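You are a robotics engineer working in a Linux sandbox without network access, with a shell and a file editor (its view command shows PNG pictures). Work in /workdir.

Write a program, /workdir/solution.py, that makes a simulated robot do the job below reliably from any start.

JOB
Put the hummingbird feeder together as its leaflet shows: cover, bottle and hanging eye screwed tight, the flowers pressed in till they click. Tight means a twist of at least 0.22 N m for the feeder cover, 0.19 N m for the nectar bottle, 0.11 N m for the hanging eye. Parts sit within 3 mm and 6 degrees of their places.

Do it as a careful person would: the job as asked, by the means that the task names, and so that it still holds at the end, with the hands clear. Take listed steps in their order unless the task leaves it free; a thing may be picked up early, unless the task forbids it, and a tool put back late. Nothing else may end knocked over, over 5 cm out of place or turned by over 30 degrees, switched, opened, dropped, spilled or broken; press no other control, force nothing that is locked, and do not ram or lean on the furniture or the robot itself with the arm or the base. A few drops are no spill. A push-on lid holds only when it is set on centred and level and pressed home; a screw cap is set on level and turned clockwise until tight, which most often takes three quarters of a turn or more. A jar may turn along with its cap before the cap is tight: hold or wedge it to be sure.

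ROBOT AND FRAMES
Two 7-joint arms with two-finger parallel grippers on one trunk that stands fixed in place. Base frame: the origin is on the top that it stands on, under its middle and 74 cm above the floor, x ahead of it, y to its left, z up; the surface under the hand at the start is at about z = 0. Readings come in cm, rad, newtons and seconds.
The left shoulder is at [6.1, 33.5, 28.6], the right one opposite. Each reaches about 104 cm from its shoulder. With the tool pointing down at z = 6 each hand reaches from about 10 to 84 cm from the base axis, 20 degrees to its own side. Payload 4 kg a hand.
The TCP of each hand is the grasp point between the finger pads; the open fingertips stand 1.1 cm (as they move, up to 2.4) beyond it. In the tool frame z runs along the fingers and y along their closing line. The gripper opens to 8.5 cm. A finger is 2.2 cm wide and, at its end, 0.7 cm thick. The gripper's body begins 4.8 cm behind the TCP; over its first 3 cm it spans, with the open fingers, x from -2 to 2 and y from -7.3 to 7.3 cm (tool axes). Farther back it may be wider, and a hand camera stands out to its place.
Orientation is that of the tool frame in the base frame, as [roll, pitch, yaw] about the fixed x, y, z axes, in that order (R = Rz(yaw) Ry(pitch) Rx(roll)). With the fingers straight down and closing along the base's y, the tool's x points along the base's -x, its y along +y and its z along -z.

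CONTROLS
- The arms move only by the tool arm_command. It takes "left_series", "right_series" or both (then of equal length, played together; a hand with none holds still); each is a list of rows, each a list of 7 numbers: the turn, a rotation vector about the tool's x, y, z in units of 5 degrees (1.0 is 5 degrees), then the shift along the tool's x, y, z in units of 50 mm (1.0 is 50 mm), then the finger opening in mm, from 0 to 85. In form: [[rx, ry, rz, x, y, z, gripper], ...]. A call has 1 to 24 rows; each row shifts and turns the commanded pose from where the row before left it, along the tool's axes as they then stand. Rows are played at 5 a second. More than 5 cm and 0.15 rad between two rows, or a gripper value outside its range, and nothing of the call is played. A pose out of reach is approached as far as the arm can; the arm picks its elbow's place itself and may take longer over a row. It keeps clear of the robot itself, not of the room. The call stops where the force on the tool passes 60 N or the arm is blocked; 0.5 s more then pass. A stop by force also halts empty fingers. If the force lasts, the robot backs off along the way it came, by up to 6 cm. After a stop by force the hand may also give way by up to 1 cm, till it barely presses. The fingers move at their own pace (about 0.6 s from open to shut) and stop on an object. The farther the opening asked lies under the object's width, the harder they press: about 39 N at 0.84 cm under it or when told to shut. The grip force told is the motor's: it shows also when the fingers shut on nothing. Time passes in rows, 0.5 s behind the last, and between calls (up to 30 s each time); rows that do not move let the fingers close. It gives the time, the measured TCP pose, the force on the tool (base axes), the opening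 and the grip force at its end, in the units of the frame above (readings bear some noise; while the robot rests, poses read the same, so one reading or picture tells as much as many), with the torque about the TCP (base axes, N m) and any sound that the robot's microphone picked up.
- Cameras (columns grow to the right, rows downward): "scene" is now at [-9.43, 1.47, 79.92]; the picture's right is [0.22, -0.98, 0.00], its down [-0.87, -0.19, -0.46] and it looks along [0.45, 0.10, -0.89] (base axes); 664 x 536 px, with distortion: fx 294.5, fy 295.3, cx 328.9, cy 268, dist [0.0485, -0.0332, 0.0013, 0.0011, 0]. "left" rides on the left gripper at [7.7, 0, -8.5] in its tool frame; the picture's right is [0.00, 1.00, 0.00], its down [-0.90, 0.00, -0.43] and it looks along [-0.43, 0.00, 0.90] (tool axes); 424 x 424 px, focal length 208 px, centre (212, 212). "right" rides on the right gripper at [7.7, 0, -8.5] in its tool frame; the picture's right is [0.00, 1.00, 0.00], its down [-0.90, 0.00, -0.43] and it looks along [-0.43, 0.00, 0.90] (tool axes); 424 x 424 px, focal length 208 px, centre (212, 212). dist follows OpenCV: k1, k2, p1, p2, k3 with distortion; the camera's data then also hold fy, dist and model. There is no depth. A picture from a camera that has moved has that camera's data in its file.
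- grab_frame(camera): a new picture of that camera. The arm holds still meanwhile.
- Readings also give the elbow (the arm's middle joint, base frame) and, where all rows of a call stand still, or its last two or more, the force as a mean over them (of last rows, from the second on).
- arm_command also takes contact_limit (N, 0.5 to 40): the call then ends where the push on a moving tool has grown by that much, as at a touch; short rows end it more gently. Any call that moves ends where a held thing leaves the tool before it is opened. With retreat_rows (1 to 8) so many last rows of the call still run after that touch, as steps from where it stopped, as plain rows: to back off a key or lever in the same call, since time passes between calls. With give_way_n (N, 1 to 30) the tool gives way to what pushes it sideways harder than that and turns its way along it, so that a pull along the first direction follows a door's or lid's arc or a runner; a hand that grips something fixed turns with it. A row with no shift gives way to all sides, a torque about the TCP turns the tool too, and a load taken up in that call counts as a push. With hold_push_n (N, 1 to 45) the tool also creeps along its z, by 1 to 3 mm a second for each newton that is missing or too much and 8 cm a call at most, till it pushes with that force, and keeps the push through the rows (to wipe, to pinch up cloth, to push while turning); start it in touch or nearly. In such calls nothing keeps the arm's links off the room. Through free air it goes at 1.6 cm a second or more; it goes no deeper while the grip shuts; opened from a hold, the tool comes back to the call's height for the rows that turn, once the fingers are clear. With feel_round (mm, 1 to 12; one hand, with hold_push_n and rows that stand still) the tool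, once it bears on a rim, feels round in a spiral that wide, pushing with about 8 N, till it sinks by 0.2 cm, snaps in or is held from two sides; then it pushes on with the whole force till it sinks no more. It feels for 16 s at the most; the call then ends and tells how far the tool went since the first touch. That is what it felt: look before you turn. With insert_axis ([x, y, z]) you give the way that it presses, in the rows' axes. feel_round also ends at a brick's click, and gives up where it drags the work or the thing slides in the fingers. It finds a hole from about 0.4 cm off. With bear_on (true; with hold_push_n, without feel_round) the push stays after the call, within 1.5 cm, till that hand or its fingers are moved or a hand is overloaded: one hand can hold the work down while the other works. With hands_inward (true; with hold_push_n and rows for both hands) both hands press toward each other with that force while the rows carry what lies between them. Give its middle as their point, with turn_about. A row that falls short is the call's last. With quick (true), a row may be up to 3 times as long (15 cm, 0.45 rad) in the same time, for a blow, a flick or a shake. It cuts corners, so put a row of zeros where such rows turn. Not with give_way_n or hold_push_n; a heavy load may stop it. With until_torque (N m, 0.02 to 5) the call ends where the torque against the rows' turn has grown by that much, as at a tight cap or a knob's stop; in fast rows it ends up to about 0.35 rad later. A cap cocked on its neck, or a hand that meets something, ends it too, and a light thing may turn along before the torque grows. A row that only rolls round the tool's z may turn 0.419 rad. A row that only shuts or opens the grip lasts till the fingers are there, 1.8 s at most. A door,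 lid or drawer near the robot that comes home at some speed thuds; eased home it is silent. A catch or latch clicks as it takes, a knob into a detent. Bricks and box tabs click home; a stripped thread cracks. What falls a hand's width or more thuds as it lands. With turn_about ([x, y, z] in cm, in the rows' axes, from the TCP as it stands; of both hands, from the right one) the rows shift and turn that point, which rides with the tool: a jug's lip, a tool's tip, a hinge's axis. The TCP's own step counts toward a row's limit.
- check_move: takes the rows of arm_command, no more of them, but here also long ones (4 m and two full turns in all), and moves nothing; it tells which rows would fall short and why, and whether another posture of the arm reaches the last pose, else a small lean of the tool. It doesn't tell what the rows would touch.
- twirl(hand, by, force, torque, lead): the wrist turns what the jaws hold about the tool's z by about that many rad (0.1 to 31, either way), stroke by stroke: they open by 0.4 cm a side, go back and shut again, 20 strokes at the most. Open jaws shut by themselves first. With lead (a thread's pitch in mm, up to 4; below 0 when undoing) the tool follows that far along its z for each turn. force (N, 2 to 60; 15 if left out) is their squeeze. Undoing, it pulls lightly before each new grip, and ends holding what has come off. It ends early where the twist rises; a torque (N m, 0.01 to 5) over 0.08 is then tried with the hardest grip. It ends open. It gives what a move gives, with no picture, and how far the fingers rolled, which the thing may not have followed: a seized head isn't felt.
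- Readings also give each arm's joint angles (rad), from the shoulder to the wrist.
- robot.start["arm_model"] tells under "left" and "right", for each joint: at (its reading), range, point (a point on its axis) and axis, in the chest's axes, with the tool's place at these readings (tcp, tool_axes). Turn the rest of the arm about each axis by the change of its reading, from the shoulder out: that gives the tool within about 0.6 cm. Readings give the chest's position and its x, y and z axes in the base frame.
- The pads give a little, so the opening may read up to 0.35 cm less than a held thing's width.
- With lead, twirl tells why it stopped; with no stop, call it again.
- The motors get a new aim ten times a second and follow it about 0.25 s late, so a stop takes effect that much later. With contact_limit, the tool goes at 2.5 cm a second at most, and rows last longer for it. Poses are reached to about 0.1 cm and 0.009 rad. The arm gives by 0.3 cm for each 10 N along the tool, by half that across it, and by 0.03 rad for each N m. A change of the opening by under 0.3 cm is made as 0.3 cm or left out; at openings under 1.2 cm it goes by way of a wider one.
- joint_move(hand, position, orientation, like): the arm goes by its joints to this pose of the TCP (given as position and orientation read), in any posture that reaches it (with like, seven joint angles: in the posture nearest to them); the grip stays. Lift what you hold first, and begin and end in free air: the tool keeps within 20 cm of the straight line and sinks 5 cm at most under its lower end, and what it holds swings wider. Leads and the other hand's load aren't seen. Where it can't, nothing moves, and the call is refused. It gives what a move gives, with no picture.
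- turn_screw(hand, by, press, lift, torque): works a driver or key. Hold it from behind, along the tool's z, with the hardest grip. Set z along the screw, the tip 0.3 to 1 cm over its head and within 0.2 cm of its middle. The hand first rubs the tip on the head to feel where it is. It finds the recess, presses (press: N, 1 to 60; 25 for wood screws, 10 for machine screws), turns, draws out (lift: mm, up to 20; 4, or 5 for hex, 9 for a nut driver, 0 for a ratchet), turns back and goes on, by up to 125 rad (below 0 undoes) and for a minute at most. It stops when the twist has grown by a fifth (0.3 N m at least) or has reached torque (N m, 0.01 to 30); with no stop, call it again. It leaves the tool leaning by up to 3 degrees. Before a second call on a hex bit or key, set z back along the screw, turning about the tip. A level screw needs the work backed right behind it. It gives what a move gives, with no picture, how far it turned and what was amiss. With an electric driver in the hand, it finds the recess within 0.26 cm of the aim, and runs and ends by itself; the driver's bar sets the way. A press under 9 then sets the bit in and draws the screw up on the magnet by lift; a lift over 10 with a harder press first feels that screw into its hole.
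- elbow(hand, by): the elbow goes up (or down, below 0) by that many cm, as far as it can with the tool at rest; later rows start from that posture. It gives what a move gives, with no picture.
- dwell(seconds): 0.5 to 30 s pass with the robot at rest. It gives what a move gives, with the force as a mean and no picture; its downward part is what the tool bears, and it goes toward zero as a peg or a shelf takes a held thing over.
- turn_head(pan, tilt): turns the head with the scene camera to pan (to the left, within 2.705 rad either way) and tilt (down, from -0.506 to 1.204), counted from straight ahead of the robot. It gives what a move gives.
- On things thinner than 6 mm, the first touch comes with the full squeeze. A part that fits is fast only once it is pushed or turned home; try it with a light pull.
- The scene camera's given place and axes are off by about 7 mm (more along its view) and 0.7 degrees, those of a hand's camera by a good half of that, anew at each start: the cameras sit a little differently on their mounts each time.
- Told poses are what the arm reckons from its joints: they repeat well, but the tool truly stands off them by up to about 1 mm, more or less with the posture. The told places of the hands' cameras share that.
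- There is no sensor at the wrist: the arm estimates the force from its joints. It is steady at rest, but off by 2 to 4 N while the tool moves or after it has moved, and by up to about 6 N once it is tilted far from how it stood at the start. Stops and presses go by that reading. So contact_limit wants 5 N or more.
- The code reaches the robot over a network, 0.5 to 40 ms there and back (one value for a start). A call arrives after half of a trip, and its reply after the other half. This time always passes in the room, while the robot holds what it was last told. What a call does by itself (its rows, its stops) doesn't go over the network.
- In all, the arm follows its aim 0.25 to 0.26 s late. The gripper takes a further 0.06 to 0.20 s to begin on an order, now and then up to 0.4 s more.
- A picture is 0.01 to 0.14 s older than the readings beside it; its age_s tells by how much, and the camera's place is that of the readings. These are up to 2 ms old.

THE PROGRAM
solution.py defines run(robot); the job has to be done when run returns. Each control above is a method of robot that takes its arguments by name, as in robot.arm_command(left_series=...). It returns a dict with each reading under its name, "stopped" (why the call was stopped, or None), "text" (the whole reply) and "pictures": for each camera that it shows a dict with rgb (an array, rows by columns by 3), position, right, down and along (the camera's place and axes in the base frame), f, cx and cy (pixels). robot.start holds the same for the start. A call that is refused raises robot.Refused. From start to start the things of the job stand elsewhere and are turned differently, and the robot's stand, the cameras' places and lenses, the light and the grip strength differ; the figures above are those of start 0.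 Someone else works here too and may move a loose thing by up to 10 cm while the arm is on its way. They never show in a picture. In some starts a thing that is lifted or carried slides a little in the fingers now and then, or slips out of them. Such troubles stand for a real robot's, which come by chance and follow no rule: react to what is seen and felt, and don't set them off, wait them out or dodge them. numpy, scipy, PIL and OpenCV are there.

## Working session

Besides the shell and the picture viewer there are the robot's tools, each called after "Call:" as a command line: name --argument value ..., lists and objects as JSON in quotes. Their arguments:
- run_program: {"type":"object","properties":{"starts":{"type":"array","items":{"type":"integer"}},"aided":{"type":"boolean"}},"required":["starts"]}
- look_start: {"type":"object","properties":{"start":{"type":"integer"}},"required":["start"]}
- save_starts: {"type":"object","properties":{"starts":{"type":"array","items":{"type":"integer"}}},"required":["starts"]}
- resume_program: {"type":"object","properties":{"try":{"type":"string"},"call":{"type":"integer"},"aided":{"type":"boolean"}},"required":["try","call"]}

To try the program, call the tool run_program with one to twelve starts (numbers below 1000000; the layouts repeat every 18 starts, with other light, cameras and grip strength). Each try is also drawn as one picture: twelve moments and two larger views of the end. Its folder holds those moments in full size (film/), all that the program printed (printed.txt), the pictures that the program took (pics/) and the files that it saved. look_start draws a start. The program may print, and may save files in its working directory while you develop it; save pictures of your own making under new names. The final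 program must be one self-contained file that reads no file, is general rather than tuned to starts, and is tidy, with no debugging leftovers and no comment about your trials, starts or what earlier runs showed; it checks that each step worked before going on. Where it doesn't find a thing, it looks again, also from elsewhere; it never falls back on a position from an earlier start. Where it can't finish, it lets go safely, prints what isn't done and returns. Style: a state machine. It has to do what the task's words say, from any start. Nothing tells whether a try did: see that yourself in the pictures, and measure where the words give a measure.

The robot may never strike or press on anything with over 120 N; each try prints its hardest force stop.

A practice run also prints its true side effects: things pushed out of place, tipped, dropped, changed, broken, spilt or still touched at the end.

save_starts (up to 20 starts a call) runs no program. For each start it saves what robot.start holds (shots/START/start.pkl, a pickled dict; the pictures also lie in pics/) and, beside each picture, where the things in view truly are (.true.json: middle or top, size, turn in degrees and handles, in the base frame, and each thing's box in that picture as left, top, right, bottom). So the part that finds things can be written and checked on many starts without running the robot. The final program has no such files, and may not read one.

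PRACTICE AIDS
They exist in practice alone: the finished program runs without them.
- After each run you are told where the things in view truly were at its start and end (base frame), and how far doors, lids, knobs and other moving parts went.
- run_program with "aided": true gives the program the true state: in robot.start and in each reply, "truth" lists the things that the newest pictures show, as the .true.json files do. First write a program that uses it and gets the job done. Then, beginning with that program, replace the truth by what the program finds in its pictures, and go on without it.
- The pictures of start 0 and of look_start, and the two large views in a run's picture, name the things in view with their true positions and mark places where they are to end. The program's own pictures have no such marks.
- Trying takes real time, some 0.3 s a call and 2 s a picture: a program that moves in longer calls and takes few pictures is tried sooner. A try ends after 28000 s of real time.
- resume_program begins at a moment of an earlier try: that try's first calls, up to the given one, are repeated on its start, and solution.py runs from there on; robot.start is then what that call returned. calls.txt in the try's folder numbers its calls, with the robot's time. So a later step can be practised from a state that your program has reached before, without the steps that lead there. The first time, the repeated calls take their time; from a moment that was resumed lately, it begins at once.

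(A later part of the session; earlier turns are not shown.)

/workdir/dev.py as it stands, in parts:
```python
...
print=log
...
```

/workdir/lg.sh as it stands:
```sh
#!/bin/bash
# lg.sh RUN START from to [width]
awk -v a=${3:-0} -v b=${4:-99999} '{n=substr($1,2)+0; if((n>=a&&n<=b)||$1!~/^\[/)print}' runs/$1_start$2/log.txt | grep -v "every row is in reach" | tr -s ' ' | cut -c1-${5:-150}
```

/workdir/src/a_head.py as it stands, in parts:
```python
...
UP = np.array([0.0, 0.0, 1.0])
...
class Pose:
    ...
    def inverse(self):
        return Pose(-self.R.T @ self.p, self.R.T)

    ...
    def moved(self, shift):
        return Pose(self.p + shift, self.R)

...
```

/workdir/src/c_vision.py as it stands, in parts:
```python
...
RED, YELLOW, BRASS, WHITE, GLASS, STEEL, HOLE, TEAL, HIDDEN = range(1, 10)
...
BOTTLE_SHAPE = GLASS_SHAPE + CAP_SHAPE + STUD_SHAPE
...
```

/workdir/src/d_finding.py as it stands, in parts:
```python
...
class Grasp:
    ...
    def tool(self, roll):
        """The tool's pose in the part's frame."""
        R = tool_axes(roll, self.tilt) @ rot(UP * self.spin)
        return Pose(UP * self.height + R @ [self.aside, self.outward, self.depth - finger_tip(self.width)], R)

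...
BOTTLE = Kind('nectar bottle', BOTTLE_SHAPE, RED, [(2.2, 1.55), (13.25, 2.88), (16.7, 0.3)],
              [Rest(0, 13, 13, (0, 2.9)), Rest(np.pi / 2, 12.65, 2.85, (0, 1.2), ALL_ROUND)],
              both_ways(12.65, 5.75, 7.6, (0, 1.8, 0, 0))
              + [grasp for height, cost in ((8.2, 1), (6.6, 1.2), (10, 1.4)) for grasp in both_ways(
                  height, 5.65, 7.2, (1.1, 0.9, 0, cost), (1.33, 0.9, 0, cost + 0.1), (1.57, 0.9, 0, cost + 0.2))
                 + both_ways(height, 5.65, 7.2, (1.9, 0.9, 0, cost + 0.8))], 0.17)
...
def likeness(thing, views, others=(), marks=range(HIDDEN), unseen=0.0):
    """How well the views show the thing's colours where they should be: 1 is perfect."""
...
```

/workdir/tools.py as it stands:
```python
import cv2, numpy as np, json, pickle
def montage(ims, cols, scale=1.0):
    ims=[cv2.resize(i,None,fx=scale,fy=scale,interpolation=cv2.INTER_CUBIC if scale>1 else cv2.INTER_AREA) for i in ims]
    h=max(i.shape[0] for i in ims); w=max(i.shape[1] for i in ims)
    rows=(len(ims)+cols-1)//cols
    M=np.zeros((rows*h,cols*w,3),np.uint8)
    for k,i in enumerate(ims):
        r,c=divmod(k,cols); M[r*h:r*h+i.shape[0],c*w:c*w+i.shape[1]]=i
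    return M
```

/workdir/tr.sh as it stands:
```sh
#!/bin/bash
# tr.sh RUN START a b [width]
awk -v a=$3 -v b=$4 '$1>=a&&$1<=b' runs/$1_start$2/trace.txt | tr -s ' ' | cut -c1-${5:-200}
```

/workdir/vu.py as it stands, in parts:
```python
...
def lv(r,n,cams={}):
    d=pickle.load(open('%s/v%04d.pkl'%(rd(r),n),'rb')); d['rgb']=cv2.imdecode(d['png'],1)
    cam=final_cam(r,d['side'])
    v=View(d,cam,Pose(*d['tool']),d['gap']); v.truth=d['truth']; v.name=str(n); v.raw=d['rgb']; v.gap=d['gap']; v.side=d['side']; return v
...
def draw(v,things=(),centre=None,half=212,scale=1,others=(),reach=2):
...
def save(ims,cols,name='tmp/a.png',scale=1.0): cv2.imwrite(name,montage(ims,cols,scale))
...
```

Call:
run_program --starts '[100,101,95,98,106,107,90,102,93,92,105,91]'

```text
start 100: the program ran to its end; ended at 950 s after 629 calls; force stops 0; side effects: none; picture: runs/039_start100/film.png
truly, at the start (base frame, cm): perch ring middle [42.5, 47.1, 1.4], turned 179.0 degrees; ant moat middle [33.5, 6.6, 2.0], turned 116.0 degrees; feeder cover middle [19.2, -7.0, 2.6], turned -156.0 degrees; feeding flower middle [24.7, 47.5, 2.1], turned 1.0 degrees; feeding flower middle [21.7, 32.4, 2.1], turned -83.0 degrees; feeding flower middle [21.6, 37.2, 2.1], turned 150.0 degrees; feeding flower middle [21.0, 51.7, 2.1], turned -36.0 degrees; feeding flower middle [20.5, 21.8, 2.1], turned 168.0 degrees; nectar bottle middle [52.6, -7.6, 3.8], turned 85.0 degrees; hanging eye middle [45.7, -6.0, 1.6], turned -92.0 degrees; orange t-shirt middle [41.9, 68.2, 3.8], its own corners (two of the hem, then the upper outer ends) [[40.4, 66.2, 0.5], [41.2, 71.3, 0.6], [38.4, 76.6, 0.5], [47.0, 63.6, 0.5]], the middle of its top edge [41.5, 70.8, 7.4],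 18% lying open; wash basket middle [36.9, 69.0, 2.8], turned -90.0 degrees; dryer ball middle [24.7, 64.5, 3.2], turned -90.0 degrees; teal board middle [35.9, 21.0, 1.3], turned -90.0 degrees; nectar basin middle [31.4, 23.5, 2.6], turned -90.0 degrees; hummingbird feeder leaflet middle [63.3, 21.0, 13.3], turned -90.0 degrees
truly, at the end (base frame, cm): perch ring middle [31.3, 24.3, 2.0], turned 155.0 degrees; ant moat middle [31.2, 24.3, 19.1], turned 117.0 degrees; feeder cover middle [31.3, 24.3, 5.0], turned -161.0 degrees; feeding flower middle [30.1, 20.1, 4.7], turned -118.0 degrees; feeding flower middle [34.7, 26.9, 4.7], turned -37.0 degrees; feeding flower middle [34.8, 21.8, 4.7], turned 153.0 degrees; feeding flower middle [29.9, 28.3, 4.7], turned -19.0 degrees; feeding flower middle [27.0, 24.2, 4.7], turned 159.0 degrees; nectar bottle middle [31.3, 24.3, 13.1], turned 69.0 degrees; hanging eye middle [31.3, 24.3, 22.6], turned 168.0 degrees; dryer ball middle [24.7, 64.5, 3.2], turned -90.0 degrees; orange t-shirt middle [41.9, 68.2, 3.8], its own corners (two of the hem, then the upper outer ends) [[40.4, 66.2, 0.5], [41.2, 71.3, 0.6], [38.4, 76.6, 0.5], [47.0, 63.6, 0.5]], the middle of its top edge [41.5, 70.8, 7.4], 18% lying open; wash basket middle [36.9, 69.0, 2.8], turned -90.0 degrees
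[629 950s] the feeder is put together

start 101: the program ran to its end; ended at 1674 s after 1170 calls; force stops 0; side effects: none; picture: runs/039_start101/film.png
truly, at the start (base frame, cm): perch ring middle [37.5, 29.5, 1.4], turned -90.0 degrees; ant moat middle [33.9, -17.2, 2.0], turned -90.0 degrees; feeder cover middle [22.5, -16.6, 2.6], turned -82.0 degrees; feeding flower middle [14.4, 9.1, 2.1], turned 167.0 degrees; feeding flower middle [15.7, 32.5, 2.1], turned 131.0 degrees; feeding flower middle [15.5, -4.9, 2.1], turned -60.0 degrees; feeding flower middle [12.2, 25.8, 1.2], turned -89.0 degrees; feeding flower middle [18.9, 39.3, 2.1], turned 133.0 degrees; nectar bottle middle [46.3, -18.8, 3.7], turned 74.0 degrees; hanging eye middle [48.8, -26.3, 0.9], turned -9.0 degrees; orange t-shirt middle [36.9, 53.2, 3.8], its own corners (two of the hem, then the upper outer ends) [[35.4, 51.2, 0.5], [36.2, 56.3, 0.6], [33.4, 61.6, 0.5], [42.0, 48.6, 0.5]], the middle of its top edge [36.5, 55.8, 7.4], 18% lying open; hummingbird feeder leaflet middle [58.3, 6.0, 13.3], turned -90.0 degrees; teal board middle [30.9, 6.0, 1.3], turned -90.0 degrees; nectar basin middle [26.4, 8.5, 2.6], turned -90.0 degrees; wash basket middle [31.9, 54.0, 2.8], turned -90.0 degrees; citrus press middle [85.0, 19.0, 27.5], turned 0.0 degrees
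truly, at the end (base frame, cm): perch ring middle [26.4, 8.8, 2.0], turned -39.0 degrees; ant moat middle [26.5, 8.8, 19.1], turned -88.0 degrees; feeder cover middle [26.5, 8.9, 5.0], turned -86.0 degrees; feeding flower middle [24.9, 12.9, 4.7], turned 159.0 degrees; feeding flower middle [30.1, 6.6, 4.7], turned 133.0 degrees; feeding flower middle [22.2, 8.6, 4.7], turned -75.0 degrees; feeding flower middle [25.4, 4.7, 4.7], turned -66.0 degrees; nectar bottle middle [26.5, 8.9, 13.1], turned -118.0 degrees; hanging eye middle [26.5, 8.9, 22.6], turned -63.0 degrees; dryer ball middle [19.7, 49.5, 3.2], turned -90.0 degrees; orange t-shirt middle [36.9, 53.2, 3.8], its own corners (two of the hem, then the upper outer ends) [[35.4, 51.2, 0.5], [36.2, 56.3, 0.6], [33.4, 61.6, 0.5], [42.0, 48.6, 0.5]], the middle of its top edge [36.5, 55.8, 7.4], 18% lying open; wash basket middle [31.9, 54.0, 2.8], turned -90.0 degrees; folded teal t-shirt middle [39.0, -41.3, 3.1], turned -89.0 degrees; wooden tray middle [19.0, -38.0, 1.6], turned -90.0 degrees; folded blue t-shirt middle [38.8, -41.0, 1.0], turned -91.0 degrees
[606 801s] setback: the nectar bottle does not go into its seat
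[1168 1674s] the feeder is put together

start 95: the program ran to its end; ended at 1174 s after 733 calls; force stops 0; side effects: none; picture: runs/039_start95/film.png
truly, at the start (base frame, cm): perch ring middle [37.5, 29.5, 1.4], turned -90.0 degrees; ant moat middle [33.9, -17.2, 2.0], turned -90.0 degrees; feeder cover middle [22.0, -14.0, 2.6], turned 84.0 degrees; feeding flower middle [16.2, 33.9, 2.1], turned -35.0 degrees; feeding flower middle [15.3, 22.6, 2.1], turned -85.0 degrees; feeding flower middle [17.1, 12.3, 2.1], turned -30.0 degrees; feeding flower middle [26.2, -2.2, 2.1], turned -100.0 degrees; feeding flower middle [13.4, 28.9, 1.2], turned -24.0 degrees; nectar bottle middle [42.4, -24.0, 9.3], turned -90.0 degrees; hanging eye middle [48.7, -18.7, 1.1], turned -108.0 degrees; hummingbird feeder leaflet middle [58.3, 6.0, 13.3], turned -90.0 degrees; folded teal t-shirt middle [39.0, -41.3, 3.1], turned -89.0 degrees; folded blue t-shirt middle [38.8, -41.0, 1.0], turned -91.0 degrees; teal board middle [30.9, 6.0, 1.3], turned -90.0 degrees; nectar basin middle [26.4, 8.5, 2.6], turned -90.0 degrees; orange t-shirt middle [36.9, 53.2, 3.8], its own corners (two of the hem, then the upper outer ends) [[35.4, 51.2, 0.5], [36.2, 56.3, 0.6], [33.4, 61.6, 0.5], [42.0, 48.6, 0.5]], the middle of its top edge [36.5, 55.8, 7.4], 18% lying open
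truly, at the end (base frame, cm): perch ring middle [26.2, 8.8, 2.0], turned 169.0 degrees; ant moat middle [26.2, 8.8, 19.1], turned -91.0 degrees; feeder cover middle [26.2, 8.8, 5.0], turned 78.0 degrees; feeding flower middle [26.6, 4.5, 4.7], turned 33.0 degrees; feeding flower middle [22.3, 7.1, 4.7], turned -63.0 degrees; feeding flower middle [28.4, 12.5, 4.7], turned -37.0 degrees; feeding flower middle [23.4, 12.0, 4.7], turned -23.0 degrees; nectar bottle middle [26.2, 8.8, 13.1], turned 85.0 degrees; hanging eye middle [26.2, 8.8, 22.6], turned -177.0 degrees; orange t-shirt middle [36.9, 53.2, 3.8], its own corners (two of the hem, then the upper outer ends) [[35.4, 51.2, 0.5], [36.2, 56.3, 0.6], [33.4, 61.6, 0.5], [42.0, 48.6, 0.5]], the middle of its top edge [36.5, 55.8, 7.4], 18% lying open; wash basket middle [31.9, 54.0, 2.8], turned -90.0 degrees; folded teal t-shirt middle [39.0, -41.3, 3.1], turned -89.0 degrees; wooden tray middle [19.0, -38.0, 1.6], turned -90.0 degrees; folded blue t-shirt middle [38.8, -41.0, 1.0], turned -91.0 degrees
truly, parts that move: press lever turns from -85 (shut) to 13 (open) degrees: -85 at the start, -85 to -85 on the way, -85 at the end
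[733 1174s] the feeder is put together

start 98: the program ran to its end; ended at 1018 s after 667 calls; force stops 0; side effects: none; picture: runs/039_start98/film.png
truly, at the start (base frame, cm): perch ring middle [42.5, 44.5, 1.4], turned -90.0 degrees; ant moat middle [34.2, 5.4, 2.0], turned 156.0 degrees; feeder cover middle [22.5, 1.5, 2.6], turned 87.0 degrees; feeding flower middle [21.6, 33.7, 2.1], turned -148.0 degrees; feeding flower middle [26.7, 48.4, 2.1], turned 32.0 degrees; feeding flower middle [24.6, 54.0, 2.1], turned 62.0 degrees; feeding flower middle [17.1, 25.2, 1.2], turned -103.0 degrees; nectar bottle middle [47.4, -9.0, 9.3], turned -90.0 degrees; hanging eye middle [46.8, -1.0, 1.6], turned 71.0 degrees; orange t-shirt middle [41.9, 68.2, 3.8], its own corners (two of the hem, then the upper outer ends) [[40.4, 66.2, 0.5], [41.2, 71.3, 0.6], [38.4, 76.6, 0.5], [47.0, 63.6, 0.5]], the middle of its top edge [41.5, 70.8, 7.4], 18% lying open; wash basket middle [36.9, 69.0, 2.8], turned -90.0 degrees; dryer ball middle [24.7, 64.5, 3.2], turned -90.0 degrees; teal board middle [35.9, 21.0, 1.3], turned -90.0 degrees; nectar basin middle [31.4, 23.5, 2.6], turned -90.0 degrees; hummingbird feeder leaflet middle [63.3, 21.0, 13.3], turned -90.0 degrees
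truly, at the end (base frame, cm): perch ring middle [31.7, 24.2, 2.0], turned -122.0 degrees; ant moat middle [31.8, 24.2, 19.1], turned 158.0 degrees; feeder cover middle [31.8, 24.1, 5.0], turned 91.0 degrees; feeding flower middle [28.3, 21.5, 4.7], turned -141.0 degrees; feeding flower middle [33.0, 28.2, 4.7], turned -96.0 degrees; feeding flower middle [33.2, 20.1, 4.7], turned 63.0 degrees; feeding flower middle [28.2, 26.6, 4.7], turned -114.0 degrees; nectar bottle middle [31.8, 24.1, 13.1], turned 84.0 degrees; hanging eye middle [31.8, 24.1, 22.6], turned 179.0 degrees; dryer ball middle [24.7, 64.5, 3.2], turned -90.0 degrees; orange t-shirt middle [41.9, 68.2, 3.8], its own corners (two of the hem, then the upper outer ends) [[40.4, 66.2, 0.5], [41.2, 71.3, 0.6], [38.4, 76.6, 0.5], [47.0, 63.6, 0.5]], the middle of its top edge [41.5, 70.8, 7.4], 18% lying open; wash basket middle [36.9, 69.0, 2.8], turned -90.0 degrees
[667 1018s] the feeder is put together

start 106: the program ran to its end; ended at 1529 s after 840 calls; force stops 0; side effects: none; picture: runs/039_start106/film.png
truly, at the start (base frame, cm): perch ring middle [37.5, 29.5, 1.4], turned -90.0 degrees; ant moat middle [33.9, -17.2, 2.0], turned -90.0 degrees; feeder cover middle [21.1, -9.5, 2.6], turned 56.0 degrees; feeding flower middle [17.6, 39.7, 2.1], turned 127.0 degrees; feeding flower middle [13.5, 33.0, 1.2], turned 32.0 degrees; feeding flower middle [16.5, 25.7, 2.1], turned 63.0 degrees; feeding flower middle [12.3, 11.3, 1.2], turned -57.0 degrees; feeding flower middle [15.2, 4.0, 2.1], turned -78.0 degrees; nectar bottle middle [42.4, -24.0, 9.3], turned -90.0 degrees; hanging eye middle [30.5, -24.2, 1.6], turned -15.0 degrees; hummingbird feeder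 leaflet middle [58.3, 6.0, 13.3], turned -90.0 degrees; orange t-shirt middle [36.9, 53.2, 3.8], its own corners (two of the hem, then the upper outer ends) [[35.4, 51.2, 0.5], [36.2, 56.3, 0.6], [33.4, 61.6, 0.5], [42.0, 48.6, 0.5]], the middle of its top edge [36.5, 55.8, 7.4], 18% lying open; wash basket middle [31.9, 54.0, 2.8], turned -90.0 degrees; teal board middle [30.9, 6.0, 1.3], turned -90.0 degrees; dryer ball middle [19.7, 49.5, 3.2], turned -90.0 degrees; nectar basin middle [26.4, 8.5, 2.6], turned -90.0 degrees
truly, at the end (base frame, cm): perch ring middle [26.4, 8.4, 2.0], turned 171.0 degrees; ant moat middle [33.9, -17.2, 2.0], turned -90.0 degrees; feeder cover middle [26.4, 8.4, 5.0], turned 66.0 degrees; feeding flower middle [30.4, 6.6, 4.7], turned 140.0 degrees; feeding flower middle [24.3, 12.1, 4.7], turned -11.0 degrees; feeding flower middle [29.3, 11.6, 4.7], turned 59.0 degrees; feeding flower middle [22.2, 7.5, 4.7], turned -81.0 degrees; feeding flower middle [26.0, 4.1, 4.7], turned -119.0 degrees; nectar bottle middle [11.4, -26.9, 3.4], turned -125.0 degrees; hanging eye middle [30.5, -24.2, 1.6], turned -15.0 degrees; dryer ball middle [19.7, 49.5, 3.2], turned -90.0 degrees; orange t-shirt middle [36.9, 53.2, 3.8], its own corners (two of the hem, then the upper outer ends) [[35.4, 51.2, 0.5], [36.2, 56.3, 0.6], [33.4, 61.6, 0.5], [42.0, 48.6, 0.5]], the middle of its top edge [36.5, 55.8, 7.4], 18% lying open; wash basket middle [31.9, 54.0, 2.8], turned -90.0 degrees; folded teal t-shirt middle [39.0, -41.3, 3.1], turned -89.0 degrees; wooden tray middle [19.0, -38.1, 1.6], turned -90.0 degrees; folded blue t-shirt middle [38.8, -41.0, 1.0], turned -91.0 degrees
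[73 154s] setback: the part slipped out of the fingers
[278 456s] setback: the right arm did not arrive: None
[480 692s] setback: the nectar bottle is not on the feeder
[526 774s] setback: no arm gets to the nectar bottle
[587 918s] setback: no arm gets to the nectar bottle
[628 1014s] setback: no arm gets to the nectar bottle
[693 1175s] setback: no arm gets to the nectar bottle
[737 1287s] setback: no arm gets to the nectar bottle
[799 1431s] setback: no arm gets to the nectar bottle
[840 1529s] setback: no arm gets to the nectar bottle
[840 1529s] not done: set the bottle in, screw the bottle tight, put the ant moat over the stud, set the hanging eye on, screw the hanging eye tight

start 107: the program ran to its end; ended at 972 s after 630 calls; force stops 0; side effects: none; picture: runs/039_start107/film.png
truly, at the start (base frame, cm): perch ring middle [37.5, 39.5, 1.4], turned -90.0 degrees; ant moat middle [27.8, 2.1, 2.0], turned -167.0 degrees; feeder cover middle [13.6, -12.4, 2.6], turned -177.0 degrees; feeding flower middle [16.1, 33.9, 2.1], turned 103.0 degrees; feeding flower middle [25.9, 46.7, 2.1], turned -147.0 degrees; feeding flower middle [15.9, 26.3, 2.1], turned -102.0 degrees; nectar bottle middle [49.9, -10.6, 3.3], turned 18.0 degrees; hanging eye middle [33.4, -15.0, 3.3], turned -90.0 degrees; orange t-shirt middle [36.9, 63.2, 3.8], its own corners (two of the hem, then the upper outer ends) [[35.4, 61.2, 0.5], [36.2, 66.3, 0.6], [33.4, 71.6, 0.5], [42.0, 58.6, 0.5]], the middle of its top edge [36.5, 65.8, 7.4], 18% lying open; wash basket middle [31.9, 64.0, 2.8], turned -90.0 degrees; hummingbird feeder leaflet middle [58.3, 16.0, 13.3], turned -90.0 degrees; teal board middle [30.9, 16.0, 1.3], turned -90.0 degrees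; nectar basin middle [26.4, 18.5, 2.6], turned -90.0 degrees; dryer ball middle [19.7, 59.5, 3.2], turned -90.0 degrees
truly, at the end (base frame, cm): perch ring middle [26.3, 18.7, 2.0], turned -130.0 degrees; ant moat middle [26.2, 18.6, 19.1], turned -175.0 degrees; feeder cover middle [26.3, 18.6, 5.0], turned 149.0 degrees; feeding flower middle [23.4, 21.9, 4.7], turned 92.0 degrees; feeding flower middle [28.5, 22.3, 4.7], turned 136.0 degrees; feeding flower middle [26.6, 14.4, 4.7], turned 35.0 degrees; feeding flower middle [30.5, 17.7, 4.7], turned -133.0 degrees; feeding flower middle [22.3, 17.0, 4.7], turned 105.0 degrees; nectar bottle middle [26.3, 18.6, 13.1], turned 61.0 degrees; hanging eye middle [26.3, 18.7, 22.6], turned -116.0 degrees; dryer ball middle [19.7, 59.5, 3.2], turned -90.0 degrees; orange t-shirt middle [36.9, 63.2, 3.8], its own corners (two of the hem, then the upper outer ends) [[35.4, 61.2, 0.5], [36.2, 66.3, 0.6], [33.4, 71.6, 0.5], [42.0, 58.6, 0.5]], the middle of its top edge [36.5, 65.8, 7.4], 18% lying open; wash basket middle [31.9, 64.0, 2.8], turned -90.0 degrees; folded teal t-shirt middle [39.0, -31.3, 3.1], turned -89.0 degrees; wooden tray middle [19.0, -28.0, 1.6], turned -90.0 degrees; folded blue t-shirt middle [38.8, -31.0, 1.0], turned -91.0 degrees
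[630 972s] the feeder is put together

start 90: the program ran to its end; ended at 908 s after 627 calls; force stops 0; side effects: none; picture: runs/039_start90/film.png
truly, at the start (base frame, cm): perch ring middle [42.5, 44.5, 1.4], turned -90.0 degrees; ant moat middle [47.3, -1.5, 2.0], turned 89.0 degrees; feeder cover middle [16.9, -7.0, 2.4], turned 166.0 degrees; feeding flower middle [22.2, 33.2, 2.1], turned -132.0 degrees; feeding flower middle [18.4, 26.5, 1.2], turned 133.0 degrees; feeding flower middle [25.8, 7.5, 2.1], turned -103.0 degrees; feeding flower middle [22.7, 38.8, 2.1], turned 60.0 degrees; nectar bottle middle [47.4, -9.0, 9.3], turned -90.0 degrees; hanging eye middle [33.9, 2.9, 1.6], turned 44.0 degrees; orange t-shirt middle [41.9, 68.2, 3.8], its own corners (two of the hem, then the upper outer ends) [[40.4, 66.2, 0.5], [41.2, 71.3, 0.6], [38.4, 76.6, 0.5], [47.0, 63.6, 0.5]], the middle of its top edge [41.5, 70.8, 7.4], 18% lying open; wash basket middle [36.9, 69.0, 2.8], turned -90.0 degrees; dryer ball middle [24.7, 64.5, 3.2], turned -90.0 degrees; teal board middle [35.9, 21.0, 1.3], turned -90.0 degrees; nectar basin middle [31.4, 23.5, 2.6], turned -90.0 degrees; folded teal t-shirt middle [44.0, -26.3, 3.1], turned -89.0 degrees; folded blue t-shirt middle [43.8, -26.0, 1.0], turned -91.0 degrees
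truly, at the end (base frame, cm): perch ring middle [30.9, 24.2, 2.0], turned -132.0 degrees; ant moat middle [31.0, 24.2, 19.1], turned 88.0 degrees; feeder cover middle [31.0, 24.2, 5.0], turned 163.0 degrees; feeding flower middle [32.4, 20.1, 4.7], turned -138.0 degrees; feeding flower middle [27.6, 21.5, 4.7], turned 104.0 degrees; feeding flower middle [27.4, 26.6, 4.7], turned -123.0 degrees; feeding flower middle [35.3, 24.3, 4.7], turned -156.0 degrees; feeding flower middle [32.2, 28.3, 4.7], turned 40.0 degrees; nectar bottle middle [31.0, 24.2, 13.1], turned 76.0 degrees; hanging eye middle [31.0, 24.1, 22.6], turned 179.0 degrees; dryer ball middle [24.7, 64.5, 3.2], turned -90.0 degrees; orange t-shirt middle [41.9, 68.2, 3.8], its own corners (two of the hem, then the upper outer ends) [[40.4, 66.2, 0.5], [41.2, 71.3, 0.6], [38.4, 76.6, 0.5], [47.0, 63.6, 0.5]], the middle of its top edge [41.5, 70.8, 7.4], 18% lying open; wash basket middle [36.9, 69.0, 2.8], turned -90.0 degrees
[627 908s] the feeder is put together

start 102: the program ran to its end; ended at 997 s after 658 calls; force stops 0; side effects: none; picture: runs/039_start102/film.png
truly, at the start (base frame, cm): perch ring middle [37.5, 29.5, 1.4], turned -90.0 degrees; ant moat middle [31.2, -20.7, 2.0], turned -6.0 degrees; feeder cover middle [17.5, -8.5, 2.6], turned 55.0 degrees; feeding flower middle [14.2, 37.1, 2.1], turned -141.0 degrees; feeding flower middle [16.8, 32.5, 2.1], turned 149.0 degrees; feeding flower middle [12.1, 24.6, 1.2], turned -54.0 degrees; feeding flower middle [18.1, 26.1, 2.1], turned -46.0 degrees; feeding flower middle [14.5, 17.3, 2.1], turned 160.0 degrees; nectar bottle middle [42.4, -24.0, 9.3], turned -90.0 degrees; hanging eye middle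 [42.4, -17.5, 1.6], turned -119.0 degrees; hummingbird feeder leaflet middle [58.6, 8.8, 13.3], turned -91.0 degrees; teal board middle [30.9, 6.0, 1.3], turned -90.0 degrees; orange t-shirt middle [36.9, 53.2, 3.8], its own corners (two of the hem, then the upper outer ends) [[35.4, 51.2, 0.5], [36.2, 56.3, 0.6], [33.4, 61.6, 0.5], [42.0, 48.6, 0.5]], the middle of its top edge [36.5, 55.8, 7.4], 18% lying open; nectar basin middle [26.4, 8.5, 2.6], turned -90.0 degrees; wash basket middle [31.9, 54.0, 2.8], turned -90.0 degrees; press lever middle [85.0, 28.1, 52.1], turned to -85.0 degrees (shut -85.0, open 13.0)
truly, at the end (base frame, cm): perch ring middle [26.6, 8.6, 2.0], turned 174.0 degrees; ant moat middle [26.6, 8.6, 19.1], turned -9.0 degrees; feeder cover middle [26.6, 8.6, 5.0], turned 57.0 degrees; feeding flower middle [25.1, 12.6, 4.7], turned -152.0 degrees; feeding flower middle [22.3, 8.4, 4.7], turned -47.0 degrees; feeding flower middle [25.4, 4.5, 4.7], turned -30.0 degrees; feeding flower middle [30.2, 6.3, 4.7], turned 161.0 degrees; nectar bottle middle [26.6, 8.6, 13.1], turned 94.0 degrees; hanging eye middle [26.6, 8.6, 22.6], turned -63.0 degrees; orange t-shirt middle [36.9, 53.2, 3.8], its own corners (two of the hem, then the upper outer ends) [[35.4, 51.2, 0.5], [36.2, 56.3, 0.6], [33.4, 61.6, 0.5], [42.0, 48.6, 0.5]], the middle of its top edge [36.5, 55.8, 7.4], 18% lying open; wash basket middle [31.9, 54.0, 2.8], turned -90.0 degrees; folded teal t-shirt middle [39.0, -41.3, 3.1], turned -89.0 degrees; wooden tray middle [19.0, -38.0, 1.6], turned -90.0 degrees; folded blue t-shirt middle [38.8, -41.0, 1.0], turned -91.0 degrees
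truly, parts that move: press lever turns from -85 (shut) to 13 (open) degrees: -85 at the start, -85 to -85 on the way, -85 at the end
[658 997s] the feeder is put together

start 93: the program ran to its end; ended at 1023 s after 639 calls; force stops 0; side effects: none; picture: runs/039_start93/film.png
truly, at the start (base frame, cm): perch ring middle [37.5, 29.5, 1.4], turned -90.0 degrees; ant moat middle [33.9, -17.2, 2.0], turned -90.0 degrees; feeder cover middle [15.9, -15.4, 2.6], turned 106.0 degrees; feeding flower middle [17.4, 39.6, 2.1], turned -176.0 degrees; feeding flower middle [18.3, 18.8, 2.1], turned -110.0 degrees; feeding flower middle [12.1, 23.2, 1.2], turned -98.0 degrees; feeding flower middle [12.3, 10.8, 1.2], turned 173.0 degrees; feeding flower middle [23.7, -4.7, 2.1], turned -96.0 degrees; nectar bottle middle [41.5, -19.2, 3.8], turned -6.0 degrees; hanging eye middle [33.7, -22.6, 1.6], turned 3.0 degrees; hummingbird feeder leaflet middle [58.3, 6.0, 13.3], turned -90.0 degrees; teal board middle [30.9, 6.0, 1.3], turned -90.0 degrees; nectar basin middle [26.4, 8.5, 2.6], turned -90.0 degrees; orange t-shirt middle [36.9, 53.2, 3.8], its own corners (two of the hem, then the upper outer ends) [[35.4, 51.2, 0.5], [36.2, 56.4, 0.6], [33.3, 61.6, 0.5], [42.0, 48.6, 0.5]], the middle of its top edge [36.5, 55.8, 7.4], 18% lying open; dryer ball middle [19.7, 49.5, 3.2], turned -90.0 degrees
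truly, at the end (base frame, cm): perch ring middle [26.3, 8.6, 2.0], turned 171.0 degrees; ant moat middle [26.3, 8.7, 19.1], turned -96.0 degrees; feeder cover middle [26.3, 8.7, 5.0], turned 106.0 degrees; feeding flower middle [28.7, 5.1, 4.7], turned -151.0 degrees; feeding flower middle [22.3, 10.1, 4.7], turned -96.0 degrees; feeding flower middle [26.4, 13.0, 4.7], turned -142.0 degrees; feeding flower middle [23.6, 5.3, 4.7], turned -86.0 degrees; nectar bottle middle [26.3, 8.7, 13.1], turned -138.0 degrees; hanging eye middle [26.3, 8.7, 22.6], turned -85.0 degrees; dryer ball middle [19.7, 49.5, 3.2], turned -90.0 degrees; orange t-shirt middle [36.9, 53.2, 3.8], its own corners (two of the hem, then the upper outer ends) [[35.4, 51.2, 0.5], [36.2, 56.4, 0.6], [33.3, 61.6, 0.5], [42.0, 48.6, 0.5]], the middle of its top edge [36.5, 55.8, 7.4], 18% lying open; wash basket middle [31.9, 54.0, 2.8], turned -90.0 degrees; folded teal t-shirt middle [39.0, -41.3, 3.1], turned -89.0 degrees; wooden tray middle [19.0, -38.0, 1.6], turned -90.0 degrees; folded blue t-shirt middle [38.8, -41.0, 1.0], turned -91.0 degrees
truly, parts that move: press lever turns from -85 (shut) to 13 (open) degrees: -85 at the start, -85 to -85 on the way, -85 at the end
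[639 1023s] the feeder is put together

start 92: the program ran to its end; ended at 1092 s after 712 calls; force stops 0; side effects: none; picture: runs/039_start92/film.png
truly, at the start (base frame, cm): perch ring middle [42.5, 44.5, 1.4], turned -90.0 degrees; ant moat middle [34.3, 8.8, 2.0], turned 91.0 degrees; feeder cover middle [21.2, -4.0, 2.6], turned 80.0 degrees; feeding flower middle [24.0, 43.8, 2.1], turned -4.0 degrees; feeding flower middle [29.9, 51.7, 2.1], turned -177.0 degrees; feeding flower middle [17.4, 14.0, 1.2], turned -44.0 degrees; feeding flower middle [22.1, 21.7, 2.1], turned 177.0 degrees; nectar bottle middle [50.5, -1.6, 3.7], turned 73.0 degrees; hanging eye middle [40.6, -11.3, 1.6], turned -164.0 degrees; orange t-shirt middle [41.9, 68.2, 3.8], its own corners (two of the hem, then the upper outer ends) [[40.4, 66.2, 0.5], [41.2, 71.3, 0.6], [38.4, 76.6, 0.5], [47.0, 63.6, 0.5]], the middle of its top edge [41.5, 70.8, 7.4], 18% lying open; teal board middle [35.9, 21.0, 1.3], turned -90.0 degrees; wash basket middle [36.9, 69.0, 2.8], turned -90.0 degrees; nectar basin middle [31.4, 23.5, 2.6], turned -90.0 degrees; dryer ball middle [24.7, 64.5, 3.2], turned -90.0 degrees; hummingbird feeder leaflet middle [63.3, 21.0, 13.3], turned -90.0 degrees; wooden tray middle [24.0, -23.0, 1.6], turned -90.0 degrees
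truly, at the end (base frame, cm): perch ring middle [31.4, 23.8, 2.0], turned -123.0 degrees; ant moat middle [31.4, 23.9, 19.1], turned 85.0 degrees; feeder cover middle [31.4, 23.8, 5.0], turned 44.0 degrees; feeding flower middle [34.4, 20.7, 4.7], turned 32.0 degrees; feeding flower middle [29.4, 20.0, 4.7], turned 128.0 degrees; feeding flower middle [27.2, 24.6, 4.7], turned -47.0 degrees; feeding flower middle [30.8, 28.1, 4.7], turned 114.0 degrees; feeding flower middle [35.3, 25.7, 4.7], turned 80.0 degrees; nectar bottle middle [31.4, 23.8, 13.1], turned 22.0 degrees; hanging eye middle [31.4, 23.8, 22.6], turned 163.0 degrees; orange t-shirt middle [41.9, 68.2, 3.8], its own corners (two of the hem, then the upper outer ends) [[40.4, 66.2, 0.5], [41.2, 71.3, 0.6], [38.4, 76.6, 0.5], [47.0, 63.6, 0.5]], the middle of its top edge [41.5, 70.8, 7.4], 18% lying open; wash basket middle [36.9, 69.0, 2.8], turned -90.0 degrees
[712 1092s] the feeder is put together

start 105: the program ran to its end; ended at 944 s after 635 calls; force stops 0; side effects: none; picture: runs/039_start105/film.png
truly, at the start (base frame, cm): perch ring middle [37.5, 39.5, 1.4], turned -90.0 degrees; ant moat middle [29.2, 3.5, 2.0], turned 25.0 degrees; feeder cover middle [16.6, -1.5, 2.6], turned -6.0 degrees; feeding flower middle [18.0, 49.0, 2.1], turned -123.0 degrees; feeding flower middle [16.6, 37.4, 2.1], turned -175.0 degrees; feeding flower middle [13.5, 26.4, 1.2], turned -177.0 degrees; feeding flower middle [22.6, 36.8, 2.1], turned -75.0 degrees; feeding flower middle [18.6, 32.6, 2.1], turned -103.0 degrees; nectar bottle middle [42.4, -14.0, 9.3], turned -90.0 degrees; hanging eye middle [33.4, -15.0, 3.3], turned -90.0 degrees; orange t-shirt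 middle [36.9, 63.2, 3.8], its own corners (two of the hem, then the upper outer ends) [[35.4, 61.2, 0.5], [36.2, 66.3, 0.6], [33.4, 71.6, 0.5], [42.0, 58.6, 0.5]], the middle of its top edge [36.5, 65.8, 7.4], 18% lying open; hummingbird feeder leaflet middle [58.8, 16.6, 13.3], turned -91.0 degrees; teal board middle [30.9, 16.0, 1.3], turned -90.0 degrees; nectar basin middle [26.4, 18.5, 2.6], turned -90.0 degrees; wash basket middle [31.9, 64.0, 2.8], turned -90.0 degrees; dryer ball middle [19.7, 59.5, 3.2], turned -90.0 degrees
truly, at the end (base frame, cm): perch ring middle [26.3, 18.9, 2.0], turned -113.0 degrees; ant moat middle [26.3, 18.9, 19.1], turned 23.0 degrees; feeder cover middle [26.2, 19.0, 5.0], turned -7.0 degrees; feeding flower middle [22.0, 18.1, 4.7], turned -58.0 degrees; feeding flower middle [24.2, 22.7, 4.7], turned -179.0 degrees; feeding flower middle [30.1, 17.1, 4.7], turned 180.0 degrees; feeding flower middle [25.7, 14.7, 4.7], turned 22.0 degrees; nectar bottle middle [26.2, 19.0, 13.1], turned 123.0 degrees; hanging eye middle [26.3, 19.0, 22.6], turned -111.0 degrees; dryer ball middle [19.7, 59.5, 3.2], turned -90.0 degrees; orange t-shirt middle [36.9, 63.2, 3.8], its own corners (two of the hem, then the upper outer ends) [[35.4, 61.2, 0.5], [36.2, 66.3, 0.6], [33.4, 71.6, 0.5], [42.0, 58.6, 0.5]], the middle of its top edge [36.5, 65.8, 7.4], 18% lying open; wash basket middle [31.9, 64.0, 2.8], turned -90.0 degrees; folded teal t-shirt middle [39.0, -31.3, 3.1], turned -89.0 degrees; wooden tray middle [19.0, -28.0, 1.6], turned -90.0 degrees; folded blue t-shirt middle [38.8, -31.0, 1.0], turned -91.0 degrees
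[635 944s] the feeder is put together

start 91: the program ran to its end; ended at 965 s after 616 calls; force stops 0; side effects: none; picture: runs/039_start91/film.png
truly, at the start (base frame, cm): perch ring middle [42.5, 44.5, 1.4], turned -90.0 degrees; ant moat middle [35.9, 11.8, 2.0], turned -20.0 degrees; feeder cover middle [23.3, 2.8, 2.6], turned -172.0 degrees; feeding flower middle [27.9, 50.4, 2.1], turned -11.0 degrees; feeding flower middle [23.0, 47.8, 2.1], turned 141.0 degrees; feeding flower middle [16.7, 35.4, 1.2], turned -107.0 degrees; feeding flower middle [22.3, 39.4, 2.1], turned 149.0 degrees; feeding flower middle [25.6, 55.3, 2.1], turned 179.0 degrees; nectar bottle middle [58.4, -5.5, 2.8], turned 35.0 degrees; hanging eye middle [46.7, -1.9, 1.6], turned 162.0 degrees; orange t-shirt middle [41.9, 68.2, 3.8], its own corners (two of the hem, then the upper outer ends) [[40.4, 66.2, 0.5], [41.2, 71.3, 0.6], [38.4, 76.6, 0.5], [47.0, 63.6, 0.5]], the middle of its top edge [41.5, 70.8, 7.4], 18% lying open; teal board middle [35.9, 21.0, 1.3], turned -90.0 degrees; wash basket middle [36.9, 69.0, 2.8], turned -90.0 degrees; nectar basin middle [31.4, 23.5, 2.6], turned -90.0 degrees; dryer ball middle [24.7, 64.5, 3.2], turned -90.0 degrees; hummingbird feeder leaflet middle [63.3, 21.0, 13.3], turned -90.0 degrees
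truly, at the end (base frame, cm): perch ring middle [31.2, 23.7, 2.0], turned -114.0 degrees; ant moat middle [31.2, 23.7, 19.1], turned -26.0 degrees; feeder cover middle [31.2, 23.6, 5.0], turned -165.0 degrees; feeding flower middle [34.8, 26.0, 4.7], turned -85.0 degrees; feeding flower middle [34.6, 21.0, 4.7], turned 162.0 degrees; feeding flower middle [26.9, 23.9, 4.7], turned -113.0 degrees; feeding flower middle [30.1, 27.8, 4.7], turned 154.0 degrees; feeding flower middle [29.7, 19.6, 4.7], turned 174.0 degrees; nectar bottle middle [31.2, 23.6, 13.1], turned -146.0 degrees; hanging eye middle [31.3, 23.6, 22.6], turned 162.0 degrees; dryer ball middle [24.7, 64.5, 3.2], turned -90.0 degrees; orange t-shirt middle [41.9, 68.2, 3.8], its own corners (two of the hem, then the upper outer ends) [[40.4, 66.2, 0.5], [41.2, 71.3, 0.6], [38.4, 76.6, 0.5], [47.0, 63.6, 0.5]], the middle of its top edge [41.5, 70.8, 7.4], 18% lying open; wash basket middle [36.9, 69.0, 2.8], turned -90.0 degrees
[616 966s] the feeder is put together
```

```bash
cd /workdir && cp -r src tmp/src_039 && ./lg.sh 039 106 425 530 200 | grep -v "stock" | head -50
```

```text
[426 644s] seen flower [17.61 39.66 2.11] lean 0 moved 0.01 score 0.66
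[434 651s] gap 2.44
[436 652s] held flower [17.56 39.7 6.17] lean 0 ch [ 0.1 -0.05 0.04] 0.1d 
[440 656s] held flower [33.07 3.9 10.35] lean 0 ch [ 0.05 -0.02 0.02] 0.0d 
[440 656s] seen feeder [26.41 8.38 2.59] lean 0 moved 0.07 score 0.69
[442 658s] held flower [30.34 6.58 7.41] lean 0 ch [-0.02 -0.03 -0.01] 0.1d 
[442 658s] seen feeder [26.39 8.38 2.57] lean 0 moved 0.03 score 0.71
[446 662s] ! heard: snap
[446 662s] pressed [0.59] at [-0.13 0.09 0.59] tool z [-0.23 0.19 -0.95]
[448 664s] step: set the bottle in
[448 664s] seen bottle [ 42.4 -24.11 9.26] lean 0 moved 0.00 score 0.36
[452 669s] plan right nectar bottle tilt 0.00 h 12.65 cost 0.04 tool z [-0. -0. -1.] to feeder
[452 669s] seen bottle [ 42.42 -24.09 9.25] lean 0 moved 0.04 score 0.75
[454 670s] seen bottle [ 42.43 -24.1 9.25] lean 0 moved 0.01 score 0.71
[456 674s] gap 5.75
[458 675s] held bottle [ 42.55 -24.15 13.46] lean 0 ch [ 0.03 -0.03 -0. ] 0.3d 
[462 678s] held bottle [26.48 0.24 20.41] lean 1 ch [-0.18 -0.01 -0.01] 0.1d 
[462 678s] seen feeder [26.44 8.38 2.61] lean 0 moved 0.06 score 0.71
[464 679s] held bottle [26.43 8.14 16.55] lean 1 ch [ 0. -0.05 0. ] 0.1d 
[464 679s] seen feeder [26.43 8.39 2.62] lean 0 moved 0.02 score 0.71
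[472 687s] lowered [0.53] at [-0.03 0.04 0.53] tool z [ 0.01 0. -1. ]
[474 690s] step: screw the bottle tight
[478 691s] plan right nectar bottle tilt 0.00 h 12.65 cost 0.01 tool z [-0. 0. -1.] to
[478 691s] seen feeder [26.44 8.41 2.61] lean 0 moved 0.05 score 0.57
[480 692s] seen feeder [26.44 8.39 2.62] lean 0 moved 0.02 score 0.46
[480 692s] on feeder bottle [26.33 8.54 13.72] lean 1 share 0.08
[480 692s] setback: the nectar bottle is not on the feeder
[480 692s] step: recover
[482 695s] step: look the table over
[522 745s] seen feeder [26.41 8.32 2.58] lean 0 moved 0.07 score 0.52
[522 745s] on feeder bottle [26.44 8.49 13.96] lean 1 share 0.02
[522 745s] read ['perch ring', 'feeder cover'] {3: True, 2: True, 4: True, 1: True, 0: True}
[522 745s] step: set the bottle in
[522 745s] seen bottle [ 11.54 -26.89 3.38] lean 97 moved 0.00 score 0.47
[526 774s] seen bottle [ 11.54 -26.89 3.38] lean 97 moved 0.00 score 0.47
[526 774s] setback: no arm gets to the nectar bottle
[526 774s] step: recover
[526 774s] step: look the table over
```

```bash
cd /workdir && ./tr.sh 039 106 452 482 215
```

```text
453 670.0 arm_c r n3 sum [-0.29 -0.08 -0.19 3.47 -0.06 4.17] g76 {} p[ 42.39 -24.05 16.51] o[-3.14 0. 2.42] F[ 0.8 -1. 2.2] T[ 0.23 0.18 -0.1 ] gap 7.6 Q[ 0.45 0.34 0.26 1.97 -0.11 0.85 2.3 ]
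455 672.1 arm_c r n7 sum [ 0.15 0.25 -0.08 -0.06 0. 2.79] g76 {'contact_limit': 8} p[ 42.46 -24.11 13.69] o[-3.14 0. 2.43] F[ 0.2 -0.4 1.3] T[ 0.09 0.05 -0.08] gap 7.6 Q[ 0.42 0.39 0.24 2. -0.13 0.76 2.33]
456 673.7 arm_c r n1 sum [0. 0. 0. 0. 0. 0.] g0 {} p[ 42.44 -24.09 13.7 ] o[-3.14 0. 2.43] F[ 0.1 -0.2 0.7] T[ 0.08 0.04 -0.07] gap 5.75 Q[ 0.42 0.39 0.24 2. -0.13 0.77 2.33]
457 674.8 arm_c r n3 sum [ 0. 0. 0. -0.01 -0.01 -4.1 ] g0 {} p[ 42.56 -24.12 17.92] o[-3.14 0. 2.43] F[ 0. 0.5 -0.6] T[ 0.02 0.1 -0.14] gap 5.56 Q[ 0.43 0.32 0.25 1.94 -0.09 0.9 2.29]
460 677.8 arm_c r n9 sum [-0.31 -0.11 4.23 28.34 7.03 -6.97] g0 {} p[26.38 0.34 24.87] o[ 3.14 -0.01 2.36] F[ 1.2 0.1 -1.2] T[ 0.11 0.33 -0.09] gap 0.52 Q[ 1.07 0.25 0.07 1.76 -0.03 1.12 1.37]
463 679.4 arm_c r n4 sum [ 0.05 -0.58 0.1 5.79 5.73 3.79] g0 {} p[26.33 8.39 21. ] o[-3.13 0.02 2.35] F[-0.7 -2.9 1.5] T[-0.43 0.41 -0.21] gap 0.56 Q[ 1.18 0.46 0.09 1.59 -0.03 1.12 1.26]
465 680.4 arm_c r n1 sum [-1.06 0.77 -0.53 0.12 0.11 1.03] g0 {} p[26.35 8.79 20.31] o[3.12 0. 2.36] F[-1.5 -0.9 6.2] T[-0.08 0.07 -0.16] gap 0.56 Q[ 1.18 0.45 0.08 1.62 -0.04 1.05 1.28]
466 681.1 arm_c r n1 sum [ 0.79 -0.21 0.39 -0.17 -0.21 0.33] g0 {} p[26.29 8.76 20.26] o[3.12 0. 2.36] F[-1.2 2.5 9. ] T[ 0.13 -0.01 -0.08] gap 0.56 Q[ 1.18 0.45 0.08 1.62 -0.04 1.05 1.27]
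467 681.8 arm_c r n1 sum [ 0.51 -0.14 -0.01 -0.13 -0.1 0.2 ] g0 {} p[26.28 8.75 20.24] o[ 3.13 -0. 2.36] F[-1.5 3.3 11.6] T[ 0.14 -0.14 -0.07] gap 0.56 Q[ 1.17 0.45 0.08 1.62 -0.04 1.06 1.28]
468 682.5 arm_c r n1 sum [ 0.19 -0.19 0.14 -0.1 -0.07 0.13] g0 {} p[26.41 8.19 19.38] o[-3.14 0.01 2.35] F[ 0.5 -0.4 -0.7] T[ 0.17 0.02 -0.05] gap 0.56 Q[ 1.17 0.47 0.08 1.63 -0.04 1.05 1.28]
469 683.2 arm_c r n1 sum [-0.68 0.39 -0.32 0.39 0.24 -0.73] g0 {} p[26.28 8.53 20.09] o[ 3.13 -0. 2.36] F[ 1.1 -1.3 -1.2] T[ 0.3 0.21 -0.07] gap 0.56 Q[ 1.17 0.45 0.08 1.63 -0.04 1.05 1.28]
470 684.0 arm_c r n1 sum [ 0.11 -0.16 0.17 -0.02 0.01 0.06] g0 {} p[26.31 8.58 20.06] o[3.13 0. 2.36] F[ 1. -0.8 -0.9] T[ 0.23 0.15 -0.07] gap 0.56 Q[ 1.17 0.46 0.08 1.62 -0.04 1.06 1.28]
471 684.7 arm_c r n1 sum [ 0.08 -0.1 0.11 -0.03 -0.01 0.04] g0 {} p[26.31 8.6 20.03] o[3.13 0. 2.36] F[ 1. -1. -1.] T[ 0.25 0.12 -0.07] gap 0.56 Q[ 1.17 0.46 0.08 1.62 -0.04 1.06 1.28]
472 687.1 arm_c r n17 sum [ 0.16 -0.09 0.1 -0.06 -0.06 3.31] g0 {'contact_limit': 6.0} p[26.3 8.57 18.8 ] o[-3.14 0.01 2.35] F[ 1. -0.7 -1.5] T[ 0.34 0.26 -0.08] gap 0.56 stopped in row 9 (right hand): the force on 
473 688.4 arm_c r n1 sum [0. 0. 0. 0. 0. 0.] g70 {} p[26.31 8.58 18.84] o[3.14 0. 2.35] F[ 1.2 -0.6 0.3] T[ 0.25 0.23 -0.09] gap 7.0 Q[ 1.16 0.48 0.07 1.64 -0.04 1.03 1.27]
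474 689.5 arm_c r n3 sum [ 0. 0. 0. 0. 0. -4.5] g70 {} p[26.33 8.51 23.33] o[3.14 0. 2.35] F[-0.4 -0.6 0.1] T[ 0.23 0. -0.17] gap 7.0 Q[ 1.16 0.43 0.07 1.56 -0.03 1.16 1.26]
476 690.8 arm_c r n2 sum [ 0.03 0.48 -6. -3.78 0.26 -1.93] g76 {} p[29.26 6.09 25.24] o[ 3.14 -0. 2.46] F[-0.1 0.7 1.6] T[ 0.04 0.13 -0.22] gap 7.6 Q[ 1.06 0.39 0.05 1.55 -0.02 1.2 1.45]
479 692.2 arm_c r n3 sum [ 0. 0. 0. 3.52 -0.04 4.17] g76 {} p[26.53 8.37 21.06] o[3.14 0. 2.45] F[1. 0. 1.4] T[ 0.05 0.19 -0.06] gap 7.6 Q[ 1.13 0.45 0.03 1.6 -0.01 1.09 1.36]
481 693.6 arm_c r n1 sum [0. 0. 0. 0. 0. 0.] g85 {} p[26.44 8.3 21.07] o[3.14 0. 2.45] F[1.2 0.4 1.3] T[ 0.03 0.24 -0.08] gap 8.48 Q[ 1.13 0.45 0.03 1.61 -0.01 1.09 1.36]
482 695.0 arm_c r n4 sum [ 0. 0. 0. 0. 0. -4.5] g85 {} p[26.53 8.28 25.56] o[ 3.14 -0. 2.45] F[-0.5 -0.4 0.4] T[ 0.11 -0.06 -0.1 ] gap 8.48 Q[ 1.14 0.4 0.05 1.52 -0.02 1.22 1.37]
```

```bash
cd /workdir && cat > u33.py <<'E'
from vu import *
r='039_start106'; ims=[]
g=BOTTLE.grasps[0]; held=g.tool(0).inverse()
for n in (454,458,462,464,478,480):
    v=lv(r,n); ims.append(draw(v,[(BOTTLE_SHAPE,v.tool@held)] if 455<n<470 else []))
    if 455<n<470: print(n,v.gap,[(float(d),round(float(likeness((BOTTLE_SHAPE,(v.tool@held).moved(-UP*d)),[v])),2),round(float(likeness((BOTTLE_SHAPE,(v.tool@held).moved(-UP*d)),[v],marks=(RED,))),2)) for d in np.arange(0,6,.5)])
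save(ims,3)
E
python3 u33.py
```

```text
458 5.56 [(0.0, -0.06, 0.01), (0.5, -0.01, 0.07), (1.0, 0.02, 0.14), (1.5, 0.02, 0.16), (2.0, 0.02, 0.19), (2.5, 0.03, 0.22), (3.0, 0.02, 0.28), (3.5, 0.02, 0.35), (4.0, 0.01, 0.37), (4.5, 0.0, 0.35), (5.0, 0.0, 0.35), (5.5, -0.01, 0.3)]
462 0.52 [(0.0, 0.08, 0.23), (0.5, 0.1, 0.3), (1.0, 0.13, 0.38), (1.5, 0.16, 0.48), (2.0, 0.2, 0.66), (2.5, 0.17, 0.8), (3.0, -0.01, 0.75), (3.5, 0.21, 0.7), (4.0, 0.21, 0.64), (4.5, 0.17, 0.54), (5.0, 0.14, 0.44), (5.5, 0.11, 0.37)]
464 0.56 [(0.0, 0.03, 0.21), (0.5, 0.05, 0.29), (1.0, 0.06, 0.33), (1.5, 0.07, 0.41), (2.0, 0.07, 0.44), (2.5, 0.08, 0.42), (3.0, 0.16, 0.41), (3.5, 0.11, 0.36), (4.0, 0.08, 0.29), (4.5, 0.06, 0.24), (5.0, 0.04, 0.19), (5.5, 0.02, 0.14)]
```

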